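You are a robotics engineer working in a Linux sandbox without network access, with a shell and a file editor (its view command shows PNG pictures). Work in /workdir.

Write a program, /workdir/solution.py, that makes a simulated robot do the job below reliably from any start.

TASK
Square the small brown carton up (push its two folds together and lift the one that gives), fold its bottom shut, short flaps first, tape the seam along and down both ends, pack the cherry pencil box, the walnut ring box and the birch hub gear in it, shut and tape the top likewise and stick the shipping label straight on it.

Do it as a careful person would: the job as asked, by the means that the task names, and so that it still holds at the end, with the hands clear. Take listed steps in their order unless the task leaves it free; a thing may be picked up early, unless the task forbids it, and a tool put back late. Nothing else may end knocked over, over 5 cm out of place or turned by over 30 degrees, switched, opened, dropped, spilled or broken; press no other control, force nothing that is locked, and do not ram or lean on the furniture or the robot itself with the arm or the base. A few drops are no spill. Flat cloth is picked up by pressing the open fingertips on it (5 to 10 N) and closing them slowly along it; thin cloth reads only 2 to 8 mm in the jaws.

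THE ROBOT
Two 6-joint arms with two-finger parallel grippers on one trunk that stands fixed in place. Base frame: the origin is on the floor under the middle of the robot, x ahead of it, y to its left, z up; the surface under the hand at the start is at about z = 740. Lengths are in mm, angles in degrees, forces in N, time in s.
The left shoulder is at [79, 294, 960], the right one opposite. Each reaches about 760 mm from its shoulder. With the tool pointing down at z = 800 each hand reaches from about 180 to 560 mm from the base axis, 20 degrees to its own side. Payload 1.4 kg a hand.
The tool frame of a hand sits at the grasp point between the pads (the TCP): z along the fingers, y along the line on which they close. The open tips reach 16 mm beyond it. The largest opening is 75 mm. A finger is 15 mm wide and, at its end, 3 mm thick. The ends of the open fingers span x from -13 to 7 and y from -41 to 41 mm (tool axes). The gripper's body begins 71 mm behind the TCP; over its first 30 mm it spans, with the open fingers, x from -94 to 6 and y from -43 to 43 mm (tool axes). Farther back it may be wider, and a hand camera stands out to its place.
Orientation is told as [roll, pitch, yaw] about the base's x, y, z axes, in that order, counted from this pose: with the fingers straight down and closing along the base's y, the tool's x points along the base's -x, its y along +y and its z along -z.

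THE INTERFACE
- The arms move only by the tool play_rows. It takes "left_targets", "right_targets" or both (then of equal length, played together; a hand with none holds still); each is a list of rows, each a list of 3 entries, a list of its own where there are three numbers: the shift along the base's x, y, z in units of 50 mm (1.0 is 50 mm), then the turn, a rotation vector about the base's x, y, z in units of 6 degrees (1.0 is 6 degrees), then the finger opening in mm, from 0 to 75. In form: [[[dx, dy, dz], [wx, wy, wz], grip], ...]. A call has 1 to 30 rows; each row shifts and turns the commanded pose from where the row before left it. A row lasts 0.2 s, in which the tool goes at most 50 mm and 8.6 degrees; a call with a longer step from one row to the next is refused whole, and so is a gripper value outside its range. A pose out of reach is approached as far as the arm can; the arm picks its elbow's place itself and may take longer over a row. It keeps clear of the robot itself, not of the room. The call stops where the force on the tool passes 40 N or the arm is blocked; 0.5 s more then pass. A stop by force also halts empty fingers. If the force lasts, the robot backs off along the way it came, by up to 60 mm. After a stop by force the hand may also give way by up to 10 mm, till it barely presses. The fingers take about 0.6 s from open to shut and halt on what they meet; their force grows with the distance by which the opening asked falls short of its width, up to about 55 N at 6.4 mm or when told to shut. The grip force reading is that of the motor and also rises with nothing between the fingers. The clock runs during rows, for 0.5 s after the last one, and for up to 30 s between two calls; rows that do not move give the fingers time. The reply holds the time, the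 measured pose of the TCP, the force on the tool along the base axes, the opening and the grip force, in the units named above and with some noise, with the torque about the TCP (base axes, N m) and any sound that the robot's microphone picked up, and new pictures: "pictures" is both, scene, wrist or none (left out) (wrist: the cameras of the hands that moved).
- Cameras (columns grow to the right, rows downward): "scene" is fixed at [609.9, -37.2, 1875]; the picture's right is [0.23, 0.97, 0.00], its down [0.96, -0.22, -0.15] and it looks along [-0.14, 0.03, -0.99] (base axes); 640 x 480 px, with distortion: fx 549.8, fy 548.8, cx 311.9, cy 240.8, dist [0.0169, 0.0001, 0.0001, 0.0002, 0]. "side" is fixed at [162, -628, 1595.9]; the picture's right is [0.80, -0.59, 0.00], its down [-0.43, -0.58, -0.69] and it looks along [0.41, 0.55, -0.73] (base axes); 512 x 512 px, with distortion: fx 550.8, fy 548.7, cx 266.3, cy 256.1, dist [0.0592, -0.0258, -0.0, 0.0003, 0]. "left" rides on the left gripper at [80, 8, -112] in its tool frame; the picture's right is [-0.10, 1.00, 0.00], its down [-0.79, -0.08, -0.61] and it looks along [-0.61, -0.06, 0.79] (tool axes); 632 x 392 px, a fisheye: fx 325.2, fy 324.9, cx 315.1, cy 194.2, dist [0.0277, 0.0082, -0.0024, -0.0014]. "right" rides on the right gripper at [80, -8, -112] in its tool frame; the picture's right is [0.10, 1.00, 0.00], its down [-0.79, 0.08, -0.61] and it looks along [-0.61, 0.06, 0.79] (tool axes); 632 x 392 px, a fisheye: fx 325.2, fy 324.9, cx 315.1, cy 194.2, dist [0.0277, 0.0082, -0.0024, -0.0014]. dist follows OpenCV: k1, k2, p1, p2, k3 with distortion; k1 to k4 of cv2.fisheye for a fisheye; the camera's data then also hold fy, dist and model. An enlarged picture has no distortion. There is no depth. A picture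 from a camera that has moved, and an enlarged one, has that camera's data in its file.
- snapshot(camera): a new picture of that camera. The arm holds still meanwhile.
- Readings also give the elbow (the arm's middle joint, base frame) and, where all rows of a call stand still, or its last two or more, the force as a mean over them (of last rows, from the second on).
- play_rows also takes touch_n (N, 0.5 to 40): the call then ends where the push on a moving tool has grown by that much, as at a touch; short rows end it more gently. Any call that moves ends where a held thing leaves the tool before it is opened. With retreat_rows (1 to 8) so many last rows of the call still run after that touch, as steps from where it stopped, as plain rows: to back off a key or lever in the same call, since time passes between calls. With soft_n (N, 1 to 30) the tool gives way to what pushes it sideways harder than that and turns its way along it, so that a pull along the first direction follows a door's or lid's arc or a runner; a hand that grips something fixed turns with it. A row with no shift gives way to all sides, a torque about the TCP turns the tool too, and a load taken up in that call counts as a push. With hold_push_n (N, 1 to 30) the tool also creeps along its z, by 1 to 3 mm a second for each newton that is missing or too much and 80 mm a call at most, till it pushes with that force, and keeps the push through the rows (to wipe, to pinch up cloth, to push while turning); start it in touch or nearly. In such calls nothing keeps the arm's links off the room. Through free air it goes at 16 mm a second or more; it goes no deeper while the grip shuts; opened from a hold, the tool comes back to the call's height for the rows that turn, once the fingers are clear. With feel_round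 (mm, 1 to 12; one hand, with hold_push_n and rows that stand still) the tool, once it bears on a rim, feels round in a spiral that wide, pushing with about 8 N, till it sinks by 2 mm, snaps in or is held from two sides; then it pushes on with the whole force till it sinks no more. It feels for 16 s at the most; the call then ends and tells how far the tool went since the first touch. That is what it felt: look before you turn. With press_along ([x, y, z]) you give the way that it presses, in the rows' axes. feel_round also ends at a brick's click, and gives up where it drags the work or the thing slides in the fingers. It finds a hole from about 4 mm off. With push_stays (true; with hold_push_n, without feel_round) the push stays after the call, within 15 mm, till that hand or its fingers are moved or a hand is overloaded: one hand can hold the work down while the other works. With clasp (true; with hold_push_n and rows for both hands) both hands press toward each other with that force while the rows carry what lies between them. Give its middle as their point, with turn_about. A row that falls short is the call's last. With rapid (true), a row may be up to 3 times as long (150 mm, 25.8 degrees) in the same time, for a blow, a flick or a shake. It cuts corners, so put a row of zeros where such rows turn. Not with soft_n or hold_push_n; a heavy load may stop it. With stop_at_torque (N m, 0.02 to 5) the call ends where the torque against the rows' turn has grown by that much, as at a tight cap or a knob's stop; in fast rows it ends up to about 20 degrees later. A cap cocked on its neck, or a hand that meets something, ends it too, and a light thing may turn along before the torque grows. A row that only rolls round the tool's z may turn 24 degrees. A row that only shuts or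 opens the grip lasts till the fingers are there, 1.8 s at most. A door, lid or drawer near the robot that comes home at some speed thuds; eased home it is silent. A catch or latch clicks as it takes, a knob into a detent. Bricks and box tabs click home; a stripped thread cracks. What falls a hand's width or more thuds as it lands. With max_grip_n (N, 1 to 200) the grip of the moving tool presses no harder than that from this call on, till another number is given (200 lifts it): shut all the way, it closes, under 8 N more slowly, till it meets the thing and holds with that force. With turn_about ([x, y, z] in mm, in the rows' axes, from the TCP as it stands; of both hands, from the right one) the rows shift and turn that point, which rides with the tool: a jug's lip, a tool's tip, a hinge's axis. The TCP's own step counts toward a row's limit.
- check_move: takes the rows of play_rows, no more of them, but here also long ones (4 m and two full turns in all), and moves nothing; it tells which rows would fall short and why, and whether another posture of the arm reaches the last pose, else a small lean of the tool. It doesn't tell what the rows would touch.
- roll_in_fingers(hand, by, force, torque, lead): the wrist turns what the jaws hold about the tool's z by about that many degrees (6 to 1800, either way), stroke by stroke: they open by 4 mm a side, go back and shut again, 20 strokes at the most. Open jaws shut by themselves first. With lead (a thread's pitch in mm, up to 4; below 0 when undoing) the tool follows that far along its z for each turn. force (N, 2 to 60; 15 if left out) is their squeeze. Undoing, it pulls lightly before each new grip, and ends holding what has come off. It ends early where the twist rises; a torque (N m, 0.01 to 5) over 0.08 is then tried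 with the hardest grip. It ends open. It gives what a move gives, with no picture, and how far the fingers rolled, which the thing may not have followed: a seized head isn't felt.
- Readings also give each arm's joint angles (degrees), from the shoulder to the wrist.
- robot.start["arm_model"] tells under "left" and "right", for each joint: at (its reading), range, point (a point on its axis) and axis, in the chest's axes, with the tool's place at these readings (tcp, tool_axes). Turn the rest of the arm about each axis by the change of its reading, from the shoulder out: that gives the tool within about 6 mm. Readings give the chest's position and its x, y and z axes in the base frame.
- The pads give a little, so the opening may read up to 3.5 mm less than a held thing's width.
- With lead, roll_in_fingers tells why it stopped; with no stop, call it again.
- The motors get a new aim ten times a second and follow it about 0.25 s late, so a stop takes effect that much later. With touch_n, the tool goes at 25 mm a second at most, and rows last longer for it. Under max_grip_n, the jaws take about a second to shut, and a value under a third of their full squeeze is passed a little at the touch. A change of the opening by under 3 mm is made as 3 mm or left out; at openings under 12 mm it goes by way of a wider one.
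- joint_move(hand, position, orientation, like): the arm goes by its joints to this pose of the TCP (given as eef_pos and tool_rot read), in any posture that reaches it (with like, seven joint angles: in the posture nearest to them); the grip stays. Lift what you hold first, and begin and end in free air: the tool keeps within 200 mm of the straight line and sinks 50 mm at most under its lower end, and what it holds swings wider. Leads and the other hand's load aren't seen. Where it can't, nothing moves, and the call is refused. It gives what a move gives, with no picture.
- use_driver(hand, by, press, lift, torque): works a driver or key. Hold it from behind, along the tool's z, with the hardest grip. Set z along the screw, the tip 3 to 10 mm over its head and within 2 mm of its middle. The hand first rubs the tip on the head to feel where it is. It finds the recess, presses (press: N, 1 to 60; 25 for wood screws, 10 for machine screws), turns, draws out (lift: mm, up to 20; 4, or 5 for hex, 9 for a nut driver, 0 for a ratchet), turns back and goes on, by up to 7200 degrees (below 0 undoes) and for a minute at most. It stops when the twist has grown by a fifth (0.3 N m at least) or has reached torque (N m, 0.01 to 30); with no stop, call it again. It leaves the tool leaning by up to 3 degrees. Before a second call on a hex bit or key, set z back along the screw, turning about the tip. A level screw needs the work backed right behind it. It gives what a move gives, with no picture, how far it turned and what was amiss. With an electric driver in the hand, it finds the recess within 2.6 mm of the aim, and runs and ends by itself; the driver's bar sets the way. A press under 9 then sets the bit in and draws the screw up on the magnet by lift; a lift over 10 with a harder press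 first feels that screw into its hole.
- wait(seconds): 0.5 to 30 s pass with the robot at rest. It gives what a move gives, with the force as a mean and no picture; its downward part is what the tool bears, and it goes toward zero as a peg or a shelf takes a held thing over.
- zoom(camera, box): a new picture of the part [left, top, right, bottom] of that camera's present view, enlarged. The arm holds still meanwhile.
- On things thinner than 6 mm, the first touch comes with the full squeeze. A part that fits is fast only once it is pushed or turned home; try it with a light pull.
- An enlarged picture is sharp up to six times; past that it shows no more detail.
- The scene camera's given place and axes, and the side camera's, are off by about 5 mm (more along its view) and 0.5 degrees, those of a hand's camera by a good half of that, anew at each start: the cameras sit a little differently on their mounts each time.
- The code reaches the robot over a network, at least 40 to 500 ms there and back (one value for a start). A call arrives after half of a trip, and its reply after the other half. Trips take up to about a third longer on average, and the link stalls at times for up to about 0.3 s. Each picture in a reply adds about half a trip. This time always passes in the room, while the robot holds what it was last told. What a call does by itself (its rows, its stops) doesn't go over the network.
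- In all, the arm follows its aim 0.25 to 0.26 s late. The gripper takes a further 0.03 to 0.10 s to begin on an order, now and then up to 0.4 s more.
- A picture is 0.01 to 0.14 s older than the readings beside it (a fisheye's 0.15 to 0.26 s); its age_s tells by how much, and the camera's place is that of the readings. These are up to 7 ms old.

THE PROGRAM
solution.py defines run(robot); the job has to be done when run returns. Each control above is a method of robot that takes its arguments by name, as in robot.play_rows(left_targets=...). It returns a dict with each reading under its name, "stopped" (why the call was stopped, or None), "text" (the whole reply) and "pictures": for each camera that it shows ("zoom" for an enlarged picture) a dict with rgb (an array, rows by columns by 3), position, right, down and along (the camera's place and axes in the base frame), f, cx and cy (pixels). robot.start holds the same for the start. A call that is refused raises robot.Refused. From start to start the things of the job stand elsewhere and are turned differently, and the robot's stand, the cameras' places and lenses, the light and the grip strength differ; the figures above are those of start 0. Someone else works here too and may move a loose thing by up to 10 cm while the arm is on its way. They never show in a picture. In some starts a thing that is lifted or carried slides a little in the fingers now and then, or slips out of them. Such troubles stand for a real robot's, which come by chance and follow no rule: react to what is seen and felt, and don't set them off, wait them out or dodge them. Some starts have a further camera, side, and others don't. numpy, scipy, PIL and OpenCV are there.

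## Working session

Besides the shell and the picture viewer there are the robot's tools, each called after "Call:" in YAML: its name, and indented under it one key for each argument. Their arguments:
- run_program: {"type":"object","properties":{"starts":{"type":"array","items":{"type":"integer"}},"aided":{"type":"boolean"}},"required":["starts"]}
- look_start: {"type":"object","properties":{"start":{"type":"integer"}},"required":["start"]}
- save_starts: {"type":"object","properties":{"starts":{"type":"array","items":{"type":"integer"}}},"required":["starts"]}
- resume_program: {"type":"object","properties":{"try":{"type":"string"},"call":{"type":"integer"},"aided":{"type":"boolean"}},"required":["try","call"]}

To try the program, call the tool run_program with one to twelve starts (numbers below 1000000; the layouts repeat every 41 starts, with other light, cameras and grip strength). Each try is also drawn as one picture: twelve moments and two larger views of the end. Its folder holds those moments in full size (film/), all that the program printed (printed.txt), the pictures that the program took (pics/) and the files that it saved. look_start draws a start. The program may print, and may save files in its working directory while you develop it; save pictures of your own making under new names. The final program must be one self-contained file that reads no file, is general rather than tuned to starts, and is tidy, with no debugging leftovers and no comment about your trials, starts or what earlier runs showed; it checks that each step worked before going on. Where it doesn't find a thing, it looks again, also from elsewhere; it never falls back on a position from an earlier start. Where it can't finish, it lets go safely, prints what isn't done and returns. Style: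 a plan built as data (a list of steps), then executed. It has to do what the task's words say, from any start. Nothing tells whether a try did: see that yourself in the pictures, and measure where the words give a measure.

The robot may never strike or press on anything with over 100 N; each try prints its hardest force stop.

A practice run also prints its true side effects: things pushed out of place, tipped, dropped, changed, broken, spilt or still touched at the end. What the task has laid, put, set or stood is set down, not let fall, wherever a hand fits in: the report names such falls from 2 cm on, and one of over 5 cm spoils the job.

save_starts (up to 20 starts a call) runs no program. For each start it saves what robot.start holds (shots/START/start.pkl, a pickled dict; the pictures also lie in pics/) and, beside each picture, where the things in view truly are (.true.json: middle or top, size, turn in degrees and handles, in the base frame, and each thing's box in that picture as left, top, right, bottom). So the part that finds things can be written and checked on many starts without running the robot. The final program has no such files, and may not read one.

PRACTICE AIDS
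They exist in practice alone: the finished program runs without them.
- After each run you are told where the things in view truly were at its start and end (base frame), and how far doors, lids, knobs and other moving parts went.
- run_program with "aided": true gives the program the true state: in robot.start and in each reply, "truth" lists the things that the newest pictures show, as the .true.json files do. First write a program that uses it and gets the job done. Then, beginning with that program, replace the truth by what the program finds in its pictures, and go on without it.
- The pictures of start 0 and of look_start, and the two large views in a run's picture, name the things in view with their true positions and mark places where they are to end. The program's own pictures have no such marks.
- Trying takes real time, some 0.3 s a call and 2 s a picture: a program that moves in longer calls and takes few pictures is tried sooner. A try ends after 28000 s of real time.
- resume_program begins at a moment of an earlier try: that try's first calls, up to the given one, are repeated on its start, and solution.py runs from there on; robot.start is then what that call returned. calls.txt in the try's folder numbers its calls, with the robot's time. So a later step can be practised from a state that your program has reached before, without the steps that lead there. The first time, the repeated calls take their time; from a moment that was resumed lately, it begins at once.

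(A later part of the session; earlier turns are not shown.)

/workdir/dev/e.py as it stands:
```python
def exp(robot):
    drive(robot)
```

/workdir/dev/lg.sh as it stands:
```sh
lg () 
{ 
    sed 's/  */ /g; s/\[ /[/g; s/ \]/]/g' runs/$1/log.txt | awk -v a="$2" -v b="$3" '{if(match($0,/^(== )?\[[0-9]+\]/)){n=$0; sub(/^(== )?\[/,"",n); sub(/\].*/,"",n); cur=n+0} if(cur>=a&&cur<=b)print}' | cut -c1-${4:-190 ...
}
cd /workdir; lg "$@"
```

```bash
cd /workdir && bash dev/lg.sh 082_start9 90 135 150 | grep -v "^ [lrC] " | cut -c1-100; bash dev/lg.sh 082_start25 85 96 170 | cut -c1-140;  bash dev/lg.sh 082_start25 120 137 170 | cut -c1-140; sed -n '205,218p' runs/082_start36/calls.txt | tr '\n' ';'
```

```text
== [90] 4 open the flat carton t=173.1
[96] fit True [342.5 -222.5 -106.7 2 0 0 0 0] d=[1.7 0.8 -0.1 0] cnt=[[147, 128], [159, 134], [123, 
[98] pressed t=186.1
[99] slid t=191.6
[100] more t=192.7
[101] more t=193.5
[109] fit True [442.7 -97.7 -91.2 2 0 0 0 0] d=[7.7 2.3 -1.2 0] cnt=[[240, 203], [38, 38], [63, 59]]
[115] fit True [442.7 -97.3 -91.2 2 0 0 0 0] d=[-0 0.5 0 0] cnt=[[240, 194], [82, 76], [97, 85]] |s|
[120] fit True [442.8 -97 -91.3 2 0 0 0 0] d=[0.1 0.3 -0.1 0] cnt=[[240, 185], [88, 88], [76, 66]] |
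touch left 4.085846196055741
touch right 1.9251305918990056
[125] pushed t=224.3
[126] up t=230.0
[133] fit True [443.2 -74.3 -91.2 2.2 0 -0.1 -0.3 0.6] d=[-0.1 -0.3 0.1 -23.8] cnt=[[235, 199], [103
Could not open the flat carton: the carton stayed flat.
[85] fit True [413.2 -21.1 -90.8 2 0 0 0 0] d=[0 -0 -0 0] cnt=[[217, 195], [76, 69], [100, 87]] |s|=1.5 err [-3.7 -0.2 -0.5] 0.2
 C [418.0, 54.0, 742.0] yaw -91.0 tilt 0 bbf=0 lbf=0 rbf=0 btf=0 ltf=0 rtf=-0 bw=178 lw=2 rw=2
[90] fit True [413.3 -21.1 -90.8 2 0 0 0 0] d=[0.1 0.1 -0 0] cnt=[[205, 184], [70, 66], [78, 69]] |s|=1.6 err [-3.6 -0.1 -0.5] 0.2
 C [418.0, 54.0, 742.0] yaw -91.0 tilt 0 bbf=0 fbf=0 lbf=0 rbf=0 ltf=0 rtf=-0 bw=178 lw=2 rw=2
touch left 1.2772305031184032
touch right 3.171594506829024
[95] pushed t=193.3
 l p=[413.1 178.6 741.8] e=[-0.2 -0.5 1.1] er=[0.2 0.4 0.1] F=[2.2 7 21.7] w=0.0 q=[6 45 102 29 60 6]
 r p=[410.8 -199.5 745.1] e=[0.1 1.5 1.1] er=[0.5 0.1 -0] F=[-0.7 -16.6 1.3] w=0.0 q=[14 43 99 38 90 15]
 [96] >> ['stopped in row 25 (right hand): the arm was blocked (hand on something outside); the commanded pose is now the measured one']
Could not open the flat carton: the move was cut short: stopped in row 25 (right hand): the arm was blocked (hand on something outside); the
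[123] fit True [415.8 -20.8 -92.2 2 0 0 0 0] d=[5.8 -0.8 -2.2 0] cnt=[[233, 197], [0, 0], [41, 41]] |s|=0.4 err [-3.3 0.1 -0.5] -0.2
 C [422.0, 54.0, 742.0] yaw -92.0 tilt 0 bbf=0 rbf=0 btf=0 rtf=0 bw=178 rw=2
[129] fit True [415.8 -20.6 -92.3 2 0 0 0 0] d=[0.1 0.2 -0.1 0] cnt=[[221, 198], [106, 85], [103, 95]] |s|=1.5 err [-3.1 0.3 -0.5] -0.3
 C [422.0, 54.0, 742.0] yaw -92.0 tilt 0 bbf=0 lbf=0 rbf=0 btf=0 ltf=-0 rtf=0 bw=178 lw=2 rw=2
[134] fit True [415.6 -20.4 -92.3 2 0 0 0 0] d=[-0.2 0.2 0 0] cnt=[[205, 187], [75, 69], [64, 55]] |s|=1.5 err [-3.4 0.5 -0.5] -0.3
 C [422.0, 54.0, 742.0] yaw -92.0 tilt 0 bbf=0 lbf=0 rbf=0 btf=0 ltf=-0 rtf=0 bw=178 lw=2 rw=2
 [136] >> ['stopped in row 3 (right hand): the force on the tool passed its limit at 40 N (the readings are from after the stop); the comman
Could not open the flat carton: the move was cut short: stopped in row 3 (right hand): the force on the tool passed its limit at 40 N (the r
205 328.4 s snapshot;206 331.9 s play_rows;207 334.7 s play_rows;208 336.0 s wait;209 336.1 s zoom;210 336.3 s snapshot;211 336.5 s snapshot;212 338.4 s play_rows;213 339.7 s wait;214 339.8 s zoom;215 340.0 s snapshot;216 340.1 s snapshot;217 341.8 s play_rows;218 343.2 s play_rows;
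```

```bash
cd /workdir && wc -l src/*.py dev/harness.py dev/e.py
```

```text
   178 src/a_geom.py
    50 src/a_solid.py
   263 src/b_rig.py
   335 src/c_view.py
    62 src/d_box.py
    55 src/d_things.py
   245 src/e_job.py
    81 src/e_survey.py
   154 src/f_form.py
   166 src/g_flaps.py
   116 src/h_tape.py
    40 src/i_turn.py
    95 src/j_pack.py
   104 src/k_label.py
   108 src/m_plan.py
   137 dev/harness.py
     2 dev/e.py
  2191 total
```

```bash
cd /workdir && cat src/a_geom.py src/a_solid.py src/b_rig.py
```

```text
import copy
import itertools
from functools import partial

import cv2
import numpy as np
from scipy import linalg, ndimage, optimize
from scipy.spatial.transform import Rotation

# ----------------------------------------------------------------------------- geometry

HANDS = LEFT, RIGHT = 'left', 'right'
SIDE = {LEFT: 1, RIGHT: -1}
OTHER = {LEFT: RIGHT, RIGHT: LEFT}
X, Y, Z = np.eye(3)
DOWN = np.diag([-1.0, 1.0, -1.0])
LEVEL, STILL = X + Y, np.zeros(3)
TABLE = 740.0


def vec(*x):
    return np.array(x, float)


def sin(a):
    return np.sin(np.radians(a))


def cos(a):
    return np.cos(np.radians(a))


def tan(a):
    return np.tan(np.radians(a))


def atan2(y, x):
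    return np.degrees(np.arctan2(y, x))


def wrap(a, period=360):
    return (a + period / 2) % period - period / 2


def norm(v):
    return np.linalg.norm(v, axis=-1)


def unit(v):
    return np.asarray(v, float) / norm(v)[..., None]


def turn(v):
    """Rotation matrix of a rotation vector in degrees."""
    return Rotation.from_rotvec(v, degrees=True).as_matrix()


def turn_of(R):
    return Rotation.from_matrix(R).as_rotvec(degrees=True)


def heading(yaw):
    return np.stack([cos(yaw), sin(yaw), 0 * sin(yaw)], -1)


def yaw_of(v):
    return atan2(v[1], v[0])


def aim(z, x):
    """Tool axes with the fingers along z and the camera toward x."""
    z = unit(z)
    x = unit(x - z * (x * z).sum(-1, keepdims=True))
    return np.stack([x, np.cross(z, x), z], -1)


def tool(yaw, lean=0, roll=0):
    """Fingers down, leant toward the heading yaw, then rolled about themselves."""
    return turn(yaw * Z) @ turn(-lean * Y) @ DOWN @ turn(roll * Z)


# ----------------------------------------------------------------------------- the arms

TIP = vec(-3, 0, 16)
UPPER, FORE, FORE_BEND, WRIST, HAND, OFFSET = 264.0, 252.24, 13.76, 74.0, 166.3, 44.0
LIMITS = np.array([[-148, 173], [-88, 118], [20, 175], [-88, 88], [2, 178], [-118, 118]])


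def inverse(hand, p, R):
    """Joint angles for TCP poses (any leading shape); the elbow reads straight where out of reach."""
    s = SIDE[hand]
    x, z = R[..., 0], R[..., 2]
    w = p - HAND * z - OFFSET * x - vec(60, 300 * s, 960)
    az = atan2(w[..., 1], w[..., 0])
    pitch = atan2(-z[..., 2], z[..., 0] * cos(az) + z[..., 1] * sin(az))
    out = np.hypot(w[..., 0], w[..., 1]) - 20 - WRIST * cos(pitch)
    up = w[..., 2] + WRIST * sin(pitch)
    c = (out ** 2 + up ** 2 - UPPER ** 2 - FORE ** 2) / (2 * UPPER * FORE)
    bend = np.degrees(np.arccos(np.clip(c, -1, 1)))
    q2 = atan2(out, up) - atan2(FORE * sin(bend), UPPER + FORE * cos(bend))
    q3 = bend + FORE_BEND - 50 * np.maximum(c - 1, 0)
    q5 = 90 + s * np.degrees(np.arcsin(np.clip(z[..., 1] * cos(az) - z[..., 0] * sin(az), -1, 1)))
    n = np.stack([sin(pitch) * cos(az), sin(pitch) * sin(az), cos(pitch)], -1)
    q6 = -s * atan2((x * np.cross(n, z)).sum(-1), -(x * n).sum(-1))
    return np.stack([-s * az, q2, q3, wrap(pitch - q2 - q3 + 90), q5, q6], -1)


def forward(hand, q):
    """TCP, tool axes, and a point on each joint's axis with that axis."""
    s = SIDE[hand]
    q = np.asarray(q, float)[..., None]
    q1, q2, q3, q4, q5, q6 = (q[..., k, :] for k in range(6))
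    out = cos(q1) * X - s * sin(q1) * Y
    side = np.cross(Z, out)
    pitch = q2 + q3 + q4 - 90
    link, n = cos(pitch) * out - sin(pitch) * Z, sin(pitch) * out + cos(pitch) * Z
    base = vec(60, 300 * s, 960) + 0 * out
    shoulder = base + 20 * out
    elbow = shoulder + UPPER * (sin(q2) * out + cos(q2) * Z)
    wrist = elbow + FORE * (sin(q2 + q3 - FORE_BEND) * out + cos(q2 + q3 - FORE_BEND) * Z)
    centre = wrist + WRIST * link
    z = sin(q5) * link - s * cos(q5) * side
    x = -cos(q6) * n - s * sin(q6) * np.cross(n, z)
    return (centre + HAND * z + OFFSET * x, np.stack([x, np.cross(z, x), z], -1),
            np.stack([base, shoulder, elbow, wrist, centre, centre], -2),
            np.stack([-s * Z + 0 * out, side, side, side, s * n, -s * z], -2))


def leeway(q):
    """Degrees left to the nearest joint limit."""
    return np.minimum(q - LIMITS[:, 0], LIMITS[:, 1] - q).min(-1)


def hand_balls(hand, opening):
    """Balls (x, y, z, radius) in tool axes that cover the gripper and its camera."""
    finger = [(-3, 2, 10, 6), (-8, 4, -8, 11), (-12, 7, -32, 17), (-38, 7, -45, 14),
              (-12, 9, -58, 18), (-44, 9, -60, 16), (-74, 9, -62, 13)]
    balls = [(x, s * (y + opening / 2), z, r) for x, y, z, r in finger for s in (-1, 1)]
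    balls += [(x, y, -86, 17) for x in (-79, -44, -9) for y in (-28, 0, 28)]
    balls += [(-44, 0, -118, 31), (-44, 0, -145, 33), (-44, 0, -170, 42)]
    balls += [(x, 8 * SIDE[hand], -120, r) for x, r in ((10, 8), (35, 8), (58, 8), (86, 19))]
    return np.array(balls, float)


def placed(balls, p, R):
    centres = p[..., None, :] + balls[:, :3] @ np.swapaxes(R, -1, -2)
    return np.concatenate([centres, np.broadcast_to(balls[:, 3:], centres.shape[:-1] + (1,))], -1)


def arm_balls(hand, q, opening=0):
    """Balls in the base frame that cover the hand, the wrist, the forearm and the upper arm."""
    p, R, P, axes = forward(hand, q)
    links = [(P[..., 4, :] + 68 * SIDE[hand] * axes[..., 4, :], 42), (P[..., 3, :], 48), ((P[..., 3, :] + P[..., 4, :]) / 2, 48)]
    links += [(P[..., 2, :] * (1 - t) + P[..., 3, :] * t, 34) for t in (0, .25, .5, .75)]
    links += [(P[..., 2, :] * (1 - t) + P[..., 1, :] * t, 36) for t in (.2, .4)]
    links = np.stack([np.concatenate([c, np.full(c.shape[:-1] + (1,), r)], -1) for c, r in links], -2)
    return np.concatenate([placed(hand_balls(hand, opening), p, R), links], -2)


def gap_to_box(balls, low, high, origin=np.zeros(3), axes=np.eye(3)):
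    p = (balls[..., :3] - origin) @ axes
    d = np.maximum(np.asarray(low) - p, p - np.asarray(high))
    return (norm(np.maximum(d, 0)) + np.minimum(d.max(-1), 0) - balls[..., 3]).min(-1)


def gap_between(a, b):
    d = norm(a[..., :, None, :3] - b[..., None, :, :3]) - a[..., :, None, 3] - b[..., None, :, 3]
    return d.min((-1, -2))


def gap_to_trunk(balls):
    gap = PLATFORM.gap(balls)
    for x, y, r in ((-45, 0, 30), (60, 300, 60), (60, -300, 60)):
        top = np.inf if y == 0 else 965
        d = np.hypot(np.hypot(balls[..., 0] - x, balls[..., 1] - y), np.maximum(balls[..., 2] - top, 0))
        gap = np.minimum(gap, (d - r - balls[..., 3]).min(-1))
    return gap



class Block:
    """A cuboid: its middle, its size and its axes."""

    def __init__(self, c, size, axes=np.eye(3)):
        self.c, self.half, self.axes = np.asarray(c, float), np.asarray(size, float) / 2, axes

    def points(self, local):
        """Base-frame points from coordinates that run from -1 to 1."""
        return self.c + (local * self.half) @ self.axes.T

    def corners(self):
        return self.points(np.array(list(itertools.product((-1, 1), repeat=3))))

    def gap(self, balls):
        return gap_to_box(balls, -self.half, self.half, self.c, self.axes)

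    def depth(self, eye, rays):
        """How far along each ray the block begins; infinite where the ray misses it."""
        with np.errstate(divide='ignore', invalid='ignore'):
            ends = (np.array([-self.half, self.half])[:, None] - (eye - self.c) @ self.axes) / (rays @ self.axes)
        near, far = ends.min(0).max(-1), ends.max(0).min(-1)
        return np.where((near < far) & (far > 0), near, np.inf)


def lying(x, y, yaw, size, foot=TABLE):
    return Block((x, y, foot + size[2] / 2), size, turn(yaw * Z))


def drum(c, radius, height, axes=np.eye(3), n=6):
    """An upright cylinder, as blocks that cross at its axis."""
    size = 2 * radius * vec(cos(90 / n), sin(90 / n), 0) * 1.02 + height * Z
    return [Block(c, size, axes @ turn(180 * k / n * Z)) for k in range(n)]


def set_down(blocks, x, y, yaw):
    """Blocks that are given in a thing's own axes, for that thing lying on the table."""
    axes = turn(yaw * Z)
    return [Block(vec(x, y, TABLE) + axes @ b.c, 2 * b.half, axes @ b.axes) for b in blocks]


def grid(reach, step):
    """Shifts over the table."""
    line = np.arange(-(reach // step), reach // step + 1) * step
    return np.array([(x, y, 0) for x in line for y in line], float)


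PLATFORM, HEAD = Block((41.5, 0, 820), (243, 880, 60)), Block((-25, 0, 1530), (90, 190, 60))

# ----------------------------------------------------------------------------- motion

STICTION = vec(0.33, 0.4, 0.15, 1.05, 1.0, 0.78)    # degrees by which an unloaded joint trails its command
DRAG = vec(0.1, 0.13, 0.18, 0.35, 0.2, 0.2)         # and so many more for each N m on it
SAG = vec(0, 0, -0.27, 0, 0, 0)
STIFFNESS = vec(80, 80, 80, 10, 10, 10)             # N m per radian
FLEX = vec(0.1, 0.03, 0.06, 0.35, 0.2, 0.2)         # degrees per N m that the motors do not read
RATES = vec(1.6, 1.3, 1.0, 0.9, 0.9, 0.6)           # how much of the tool's speed each joint takes up


class Fault(Exception):
    """A step did not work out."""


class At:
    """A waypoint: the arm's working point at p, tool axes R, the opening, and the force and moment to exert."""

    def __init__(self, p=None, R=None, grip=None, push=None, twist=(0, 0, 0)):
        self.p, self.R, self.grip = p, R, grip
        self.push = push if push is None or len(push) == 6 else np.r_[push, twist]

    def after(self, last):
        return At(*(old if new is None else new for new, old in
                    zip((self.p, self.R, self.grip, self.push), (last.p, last.R, last.grip, last.push))))

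    def toward(self, end, t):
        return At(self.p + t * (end.p - self.p), turn(t * turn_of(end.R @ self.R.T)) @ self.R,
                  end.grip, self.push + t * (end.push - self.push))


class Arm:
    """One arm: what it reads, where it truly is, and the command that gets its soft joints to a waypoint.

    Its error holds joint offsets, passing joint offsets, a shift of its foot, a shift of its hand
    and a turn of its camera; the pictures tell what they are."""

    DOUBT = np.r_[0.6, 0.7, 0.7, 2.8, 1.8, 1.8, [0.12] * 3, [0.25] * 3, [3] * 6, [0.25] * 3]

    def __init__(self, name, reply):
        self.name, self.point, self.load, self.cargo = name, TIP, None, None
        self.error = np.zeros(21)
        self.read(reply)
        self.grip = min(75.0, self.width)
        self.resync()

    def doubt(self):
        """The error's covariance before any picture: joint offsets hardly show at a hand that points down."""
        tcp, _, origins, axes = forward(self.name, inverse(self.name, vec(400, 280 * SIDE[self.name], 800), DOWN))
        root = np.diag(self.DOUBT)
        root[12:15, :6] = -0.85 * np.radians(np.cross(axes, tcp - origins)).T * self.DOUBT[:6]
        return root @ root.T

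    def read(self, reply):
        R = Rotation.from_euler('xyz', reply[self.name + '_tool_rot'], degrees=True).as_matrix() @ DOWN
        self.reading = np.array(reply[self.name + '_eef_pos'], float), R
        self.width = reply[self.name + '_width']
        self.force = np.array(reply[self.name + '_contact_force'], float)

    def resync(self):
        self.sent, self.lag, self.trim = self.reading, np.zeros(6), np.zeros(6)
        self.give = FLEX * self.torques(inverse(self.name, *self.reading), np.zeros(6))[0]
        self.q, self.push = self.angles(), np.zeros(6)

    def angles(self, error=None):
        error = self.error if error is None else error
        return inverse(self.name, *self.reading) + error[:6] + error[6:12] + self.give

    def pose(self, q=None, error=None):
        """The true TCP and tool axes, as the arm stands or at other joint angles."""
        error = self.error if error is None else error
        tcp, R = forward(self.name, self.angles(error) if q is None else q)[:2]
        return tcp + error[12:15] + R @ error[15:18], R

    def at(self, q, push=(0, 0, 0)):
        tcp, R = self.pose(q)
        return At(tcp + R @ self.point, R, self.grip, push)

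    @property
    def now(self):
        return self.at(self.angles(), self.push)

    @property
    def goal(self):
        return self.at(self.q, self.push)

    def joints(self, at):
        return inverse(self.name, at.p - at.R @ (self.point + self.error[15:18]) - self.error[12:15], at.R)

    def leeway(self, at):
        return leeway(self.joints(at) - self.error[:6])

    def balls(self):
        balls = arm_balls(self.name, self.q, self.grip)
        return balls if self.cargo is None else np.vstack([balls, placed(self.cargo, *self.pose(self.q))])

    def torques(self, q, push):
        """What the arm's own weight puts on each joint, and what each exerts for the load and the push."""
        tcp, R, origins, axes = forward(self.name, q)

        def moment(force, p):
            return np.cross(axes, p - origins) @ force / 1000

        own = moment(-8 * Z, tcp + R @ vec(-35, 0, -105))
        own += sum(moment(-weight * Z, origins[k]) * (np.arange(6) < k) for k, weight in ((2, 12), (3, 7), (4, 4)))
        exerted = moment(push[:3], tcp + R @ self.point) + axes @ push[3:]
        if self.load:
            exerted += moment(self.load[0] * Z, tcp + R @ self.load[1])
        return own, exerted

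    def command(self, at):
        """The pose to command so that the arm arrives at this waypoint and exerts its push."""
        q = self.joints(at)
        own, exerted = self.torques(q, at.push)
        friction = STICTION + DRAG * np.abs(own - exerted)
        self.lag, self.give = np.clip(self.lag + 8 * (q - self.q), -friction, friction), FLEX * (own - exerted)
        self.q, self.grip, self.push = q, at.grip, at.push
        q = q - self.error[:6] - self.error[6:12] - self.give + self.lag + self.trim + SAG + np.degrees(exerted / STIFFNESS)
        return forward(self.name, np.clip(q, LIMITS[:, 0], LIMITS[:, 1]))[:2]

    def believe(self, error):
        self.q = self.q + (error - self.error)[:12].reshape(2, 6).sum(0)
        self.error = error


class Rig:
    """Both arms and the cameras."""

    def __init__(self, robot):
        self.robot, self.reply, self.rested = robot, robot.start, True
        self.arms = {hand: Arm(hand, robot.start) for hand in HANDS}
        self.left, self.right = self.arms[LEFT], self.arms[RIGHT]

    def call(self, control, **arguments):
        try:
            self.reply = getattr(self.robot, control)(**arguments)
        except self.robot.Refused as refusal:
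            raise Fault(f'{control} was refused: {refusal}')
        for arm in self.arms.values():
            if arm.name + '_eef_pos' in self.reply:
                arm.read(self.reply)
        return self.reply

    def rest(self):
        """Lets the arms creep to a stop."""
        if not self.rested:
            self.call('wait', seconds=0.7)
        self.rested = True

    def move(self, speed=30, spin=6, rows=1, pictures='none', **arguments):
        """Straight moves through waypoints, given by hand name; two hands keep step leg by leg."""
        legs = {hand: arguments.pop(hand) for hand in HANDS if hand in arguments}
        legs = {hand: leg if isinstance(leg, list) else [leg] for hand, leg in legs.items()}
        last = {hand: self.arms[hand].goal for hand in legs}
        paths = {hand: [] for hand in legs}
        for k in range(max(map(len, legs.values()))):
            ends = {hand: (leg[k] if k < len(leg) else At()).after(last[hand]) for hand, leg in legs.items()}
            n = int(np.ceil(max(max(rows, norm(ends[hand].p - last[hand].p) / speed,
                                    norm(turn_of(ends[hand].R @ last[hand].R.T)) / spin) for hand in legs)))
            for hand in legs:
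                paths[hand] += [last[hand].toward(ends[hand], (i + 1) / n) for i in range(n)]
            last = ends
        return self.play(paths, pictures, **arguments)

    def play(self, paths, pictures='none', **arguments):
        """Plays one waypoint a row. A stop by force is a fault unless a touch was asked for."""
        for hand, path in paths.items():
            if min(map(self.arms[hand].leeway, path)) < -3:
                raise Fault(f'the {hand} arm cannot reach there')
        targets = {hand: [] for hand in paths}
        for hand in paths:
            self.arms[hand].q = self.arms[hand].angles()
        for points in zip(*paths.values()):
            steps = {}
            for hand, at in zip(paths, points):
                arm = self.arms[hand]
                (p0, R0), arm.sent = arm.sent, arm.command(at)
                steps[hand] = arm.sent[0] - p0, turn_of(arm.sent[1] @ R0.T)
            n = int(max(max(norm(shift) / 49, norm(w) / 8.5) for shift, w in steps.values())) + 1
            for hand, (shift, w) in steps.items():
                targets[hand] += [[(shift / 50 / n).tolist(), (w / 6 / n).tolist(), float(self.arms[hand].grip)]] * n
        count, self.rested = len(next(iter(targets.values()))), False
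        for k in range(0, count, 30):
            reply = self.call('play_rows', pictures=pictures if k + 30 >= count else 'none', **arguments,
                              **{hand + '_targets': rows[k:k + 30] for hand, rows in targets.items()})
            if reply['stopped'] or 'out of reach' in reply['text']:
                for hand in paths:
                    self.arms[hand].resync()
                if 'touch_n' not in arguments:
                    raise Fault(f"the move was cut short: {reply['stopped'] or 'out of reach'}")
                break
        return reply

    def settle(self, *hands, within=2.0):
        """Works off what friction and sag have left of the last move, for hands that touch nothing."""
        for _ in range(3):
            self.rest()
            off = [self.arms[hand] for hand in hands if norm(self.arms[hand].now.p - self.arms[hand].goal.p) > within]
            for arm in off:
                short = arm.q - arm.angles()
                arm.trim = np.clip(arm.trim + np.where(short * arm.lag > 0, short, 0), -5, 5)
            if off:
                self.move(**{arm.name: At() for arm in off})

    def glide(self, spin=8, **corners):
        """Moves by the joints, through the given joint angles."""
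        paths = {}
        for hand, (qs, grip) in corners.items():
            arm = self.arms[hand]
            paths[hand] = [At(grip=grip).after(arm.at(q)) for q in joint_path([arm.q, *qs], spin)]
        n = max(map(len, paths.values()))
        return self.play({hand: path + path[-1:] * (n - len(path)) for hand, path in paths.items()})

    def gap(self, hand, q, opening, blocks):
        """How far the arm, and what it carries, is from everything else at these joint angles."""
        arm = self.arms[hand]
        balls = arm_balls(hand, q, opening)
        if arm.cargo is not None:
            balls = np.concatenate([balls, placed(arm.cargo, *forward(hand, q)[:2])], -2)
        joints = forward(hand, q)[2]
        ahead = ((joints[..., 4, :] - joints[..., 0, :]) * unit(joints[..., 1, :] - joints[..., 0, :])).sum(-1)
        gaps = [(balls[..., 2] - balls[..., 3]).min(-1) - TABLE, gap_to_trunk(balls), ahead - 60,
                gap_between(balls, self.arms[OTHER[hand]].balls())] + [block.gap(balls) for block in blocks]
        return np.min(gaps, 0)

    def route(self, hand, end, opening, blocks, margin=30):
        """Joint angles to pass through, so as to reach the end with room to spare."""
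        start = self.arms[hand].q
        ends = self.gap(hand, np.array([start, end]), opening, blocks)
        random = np.random.default_rng(0)
        routes = [[start, end]]
        for wide in np.linspace(0.15, 1, 400):
            hub = (start + end) / 2 + wide * (random.normal(size=6) * (25, 20, 25, 30, 25, 30) + (-10, -25, -20, 15, 0, 0))
            a, b = random.uniform(0.4, 1, 2)
            vias = [q + t * (hub - (start + end) / 2) + t * random.uniform() * ((start + end) / 2 - q)
                    for q, t in ((start, a), (end, b))]
            routes.append([start, *np.clip(vias, LIMITS[:, 0] + 8, LIMITS[:, 1] - 8), end])
        best, spare = None, -np.inf
        for route in sorted(routes, key=lambda r: np.abs(np.diff(r, axis=0) * RATES).max(1).sum()):
            q = joint_path(route, 5)
            need = np.minimum(margin, np.minimum(ends[0] + 0.5 * np.abs((q - start) * RATES).max(1),
                                                 ends[1] + 0.5 * np.abs((q - end) * RATES).max(1)) - 3)
            left = (self.gap(hand, q, opening, blocks) - need).min()
            if left > spare:
                best, spare = route[1:], left
            if left >= 0:
                break
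        if spare < -margin / 2:
            raise Fault(f'the {hand} arm finds no free way')
        return best

    def travel(self, hand, to, blocks=(), spin=8):
        """Through free air to a waypoint, or to joint angles."""
        arm = self.arms[hand]
        end, grip = (arm.joints(to), arm.grip if to.grip is None else to.grip) if isinstance(to, At) else (to, arm.grip)
        self.eyes.forget(hand)
        arm.trim = np.zeros(6)
        return self.glide(spin, **{hand: (self.route(hand, end, max(grip, arm.grip), blocks), grip)})


def joint_path(corners, step):
    return np.vstack([np.linspace(a, b, int(np.abs((b - a) * RATES).max() / step) + 2)[1:]
                      for a, b in zip(corners, corners[1:])])
```

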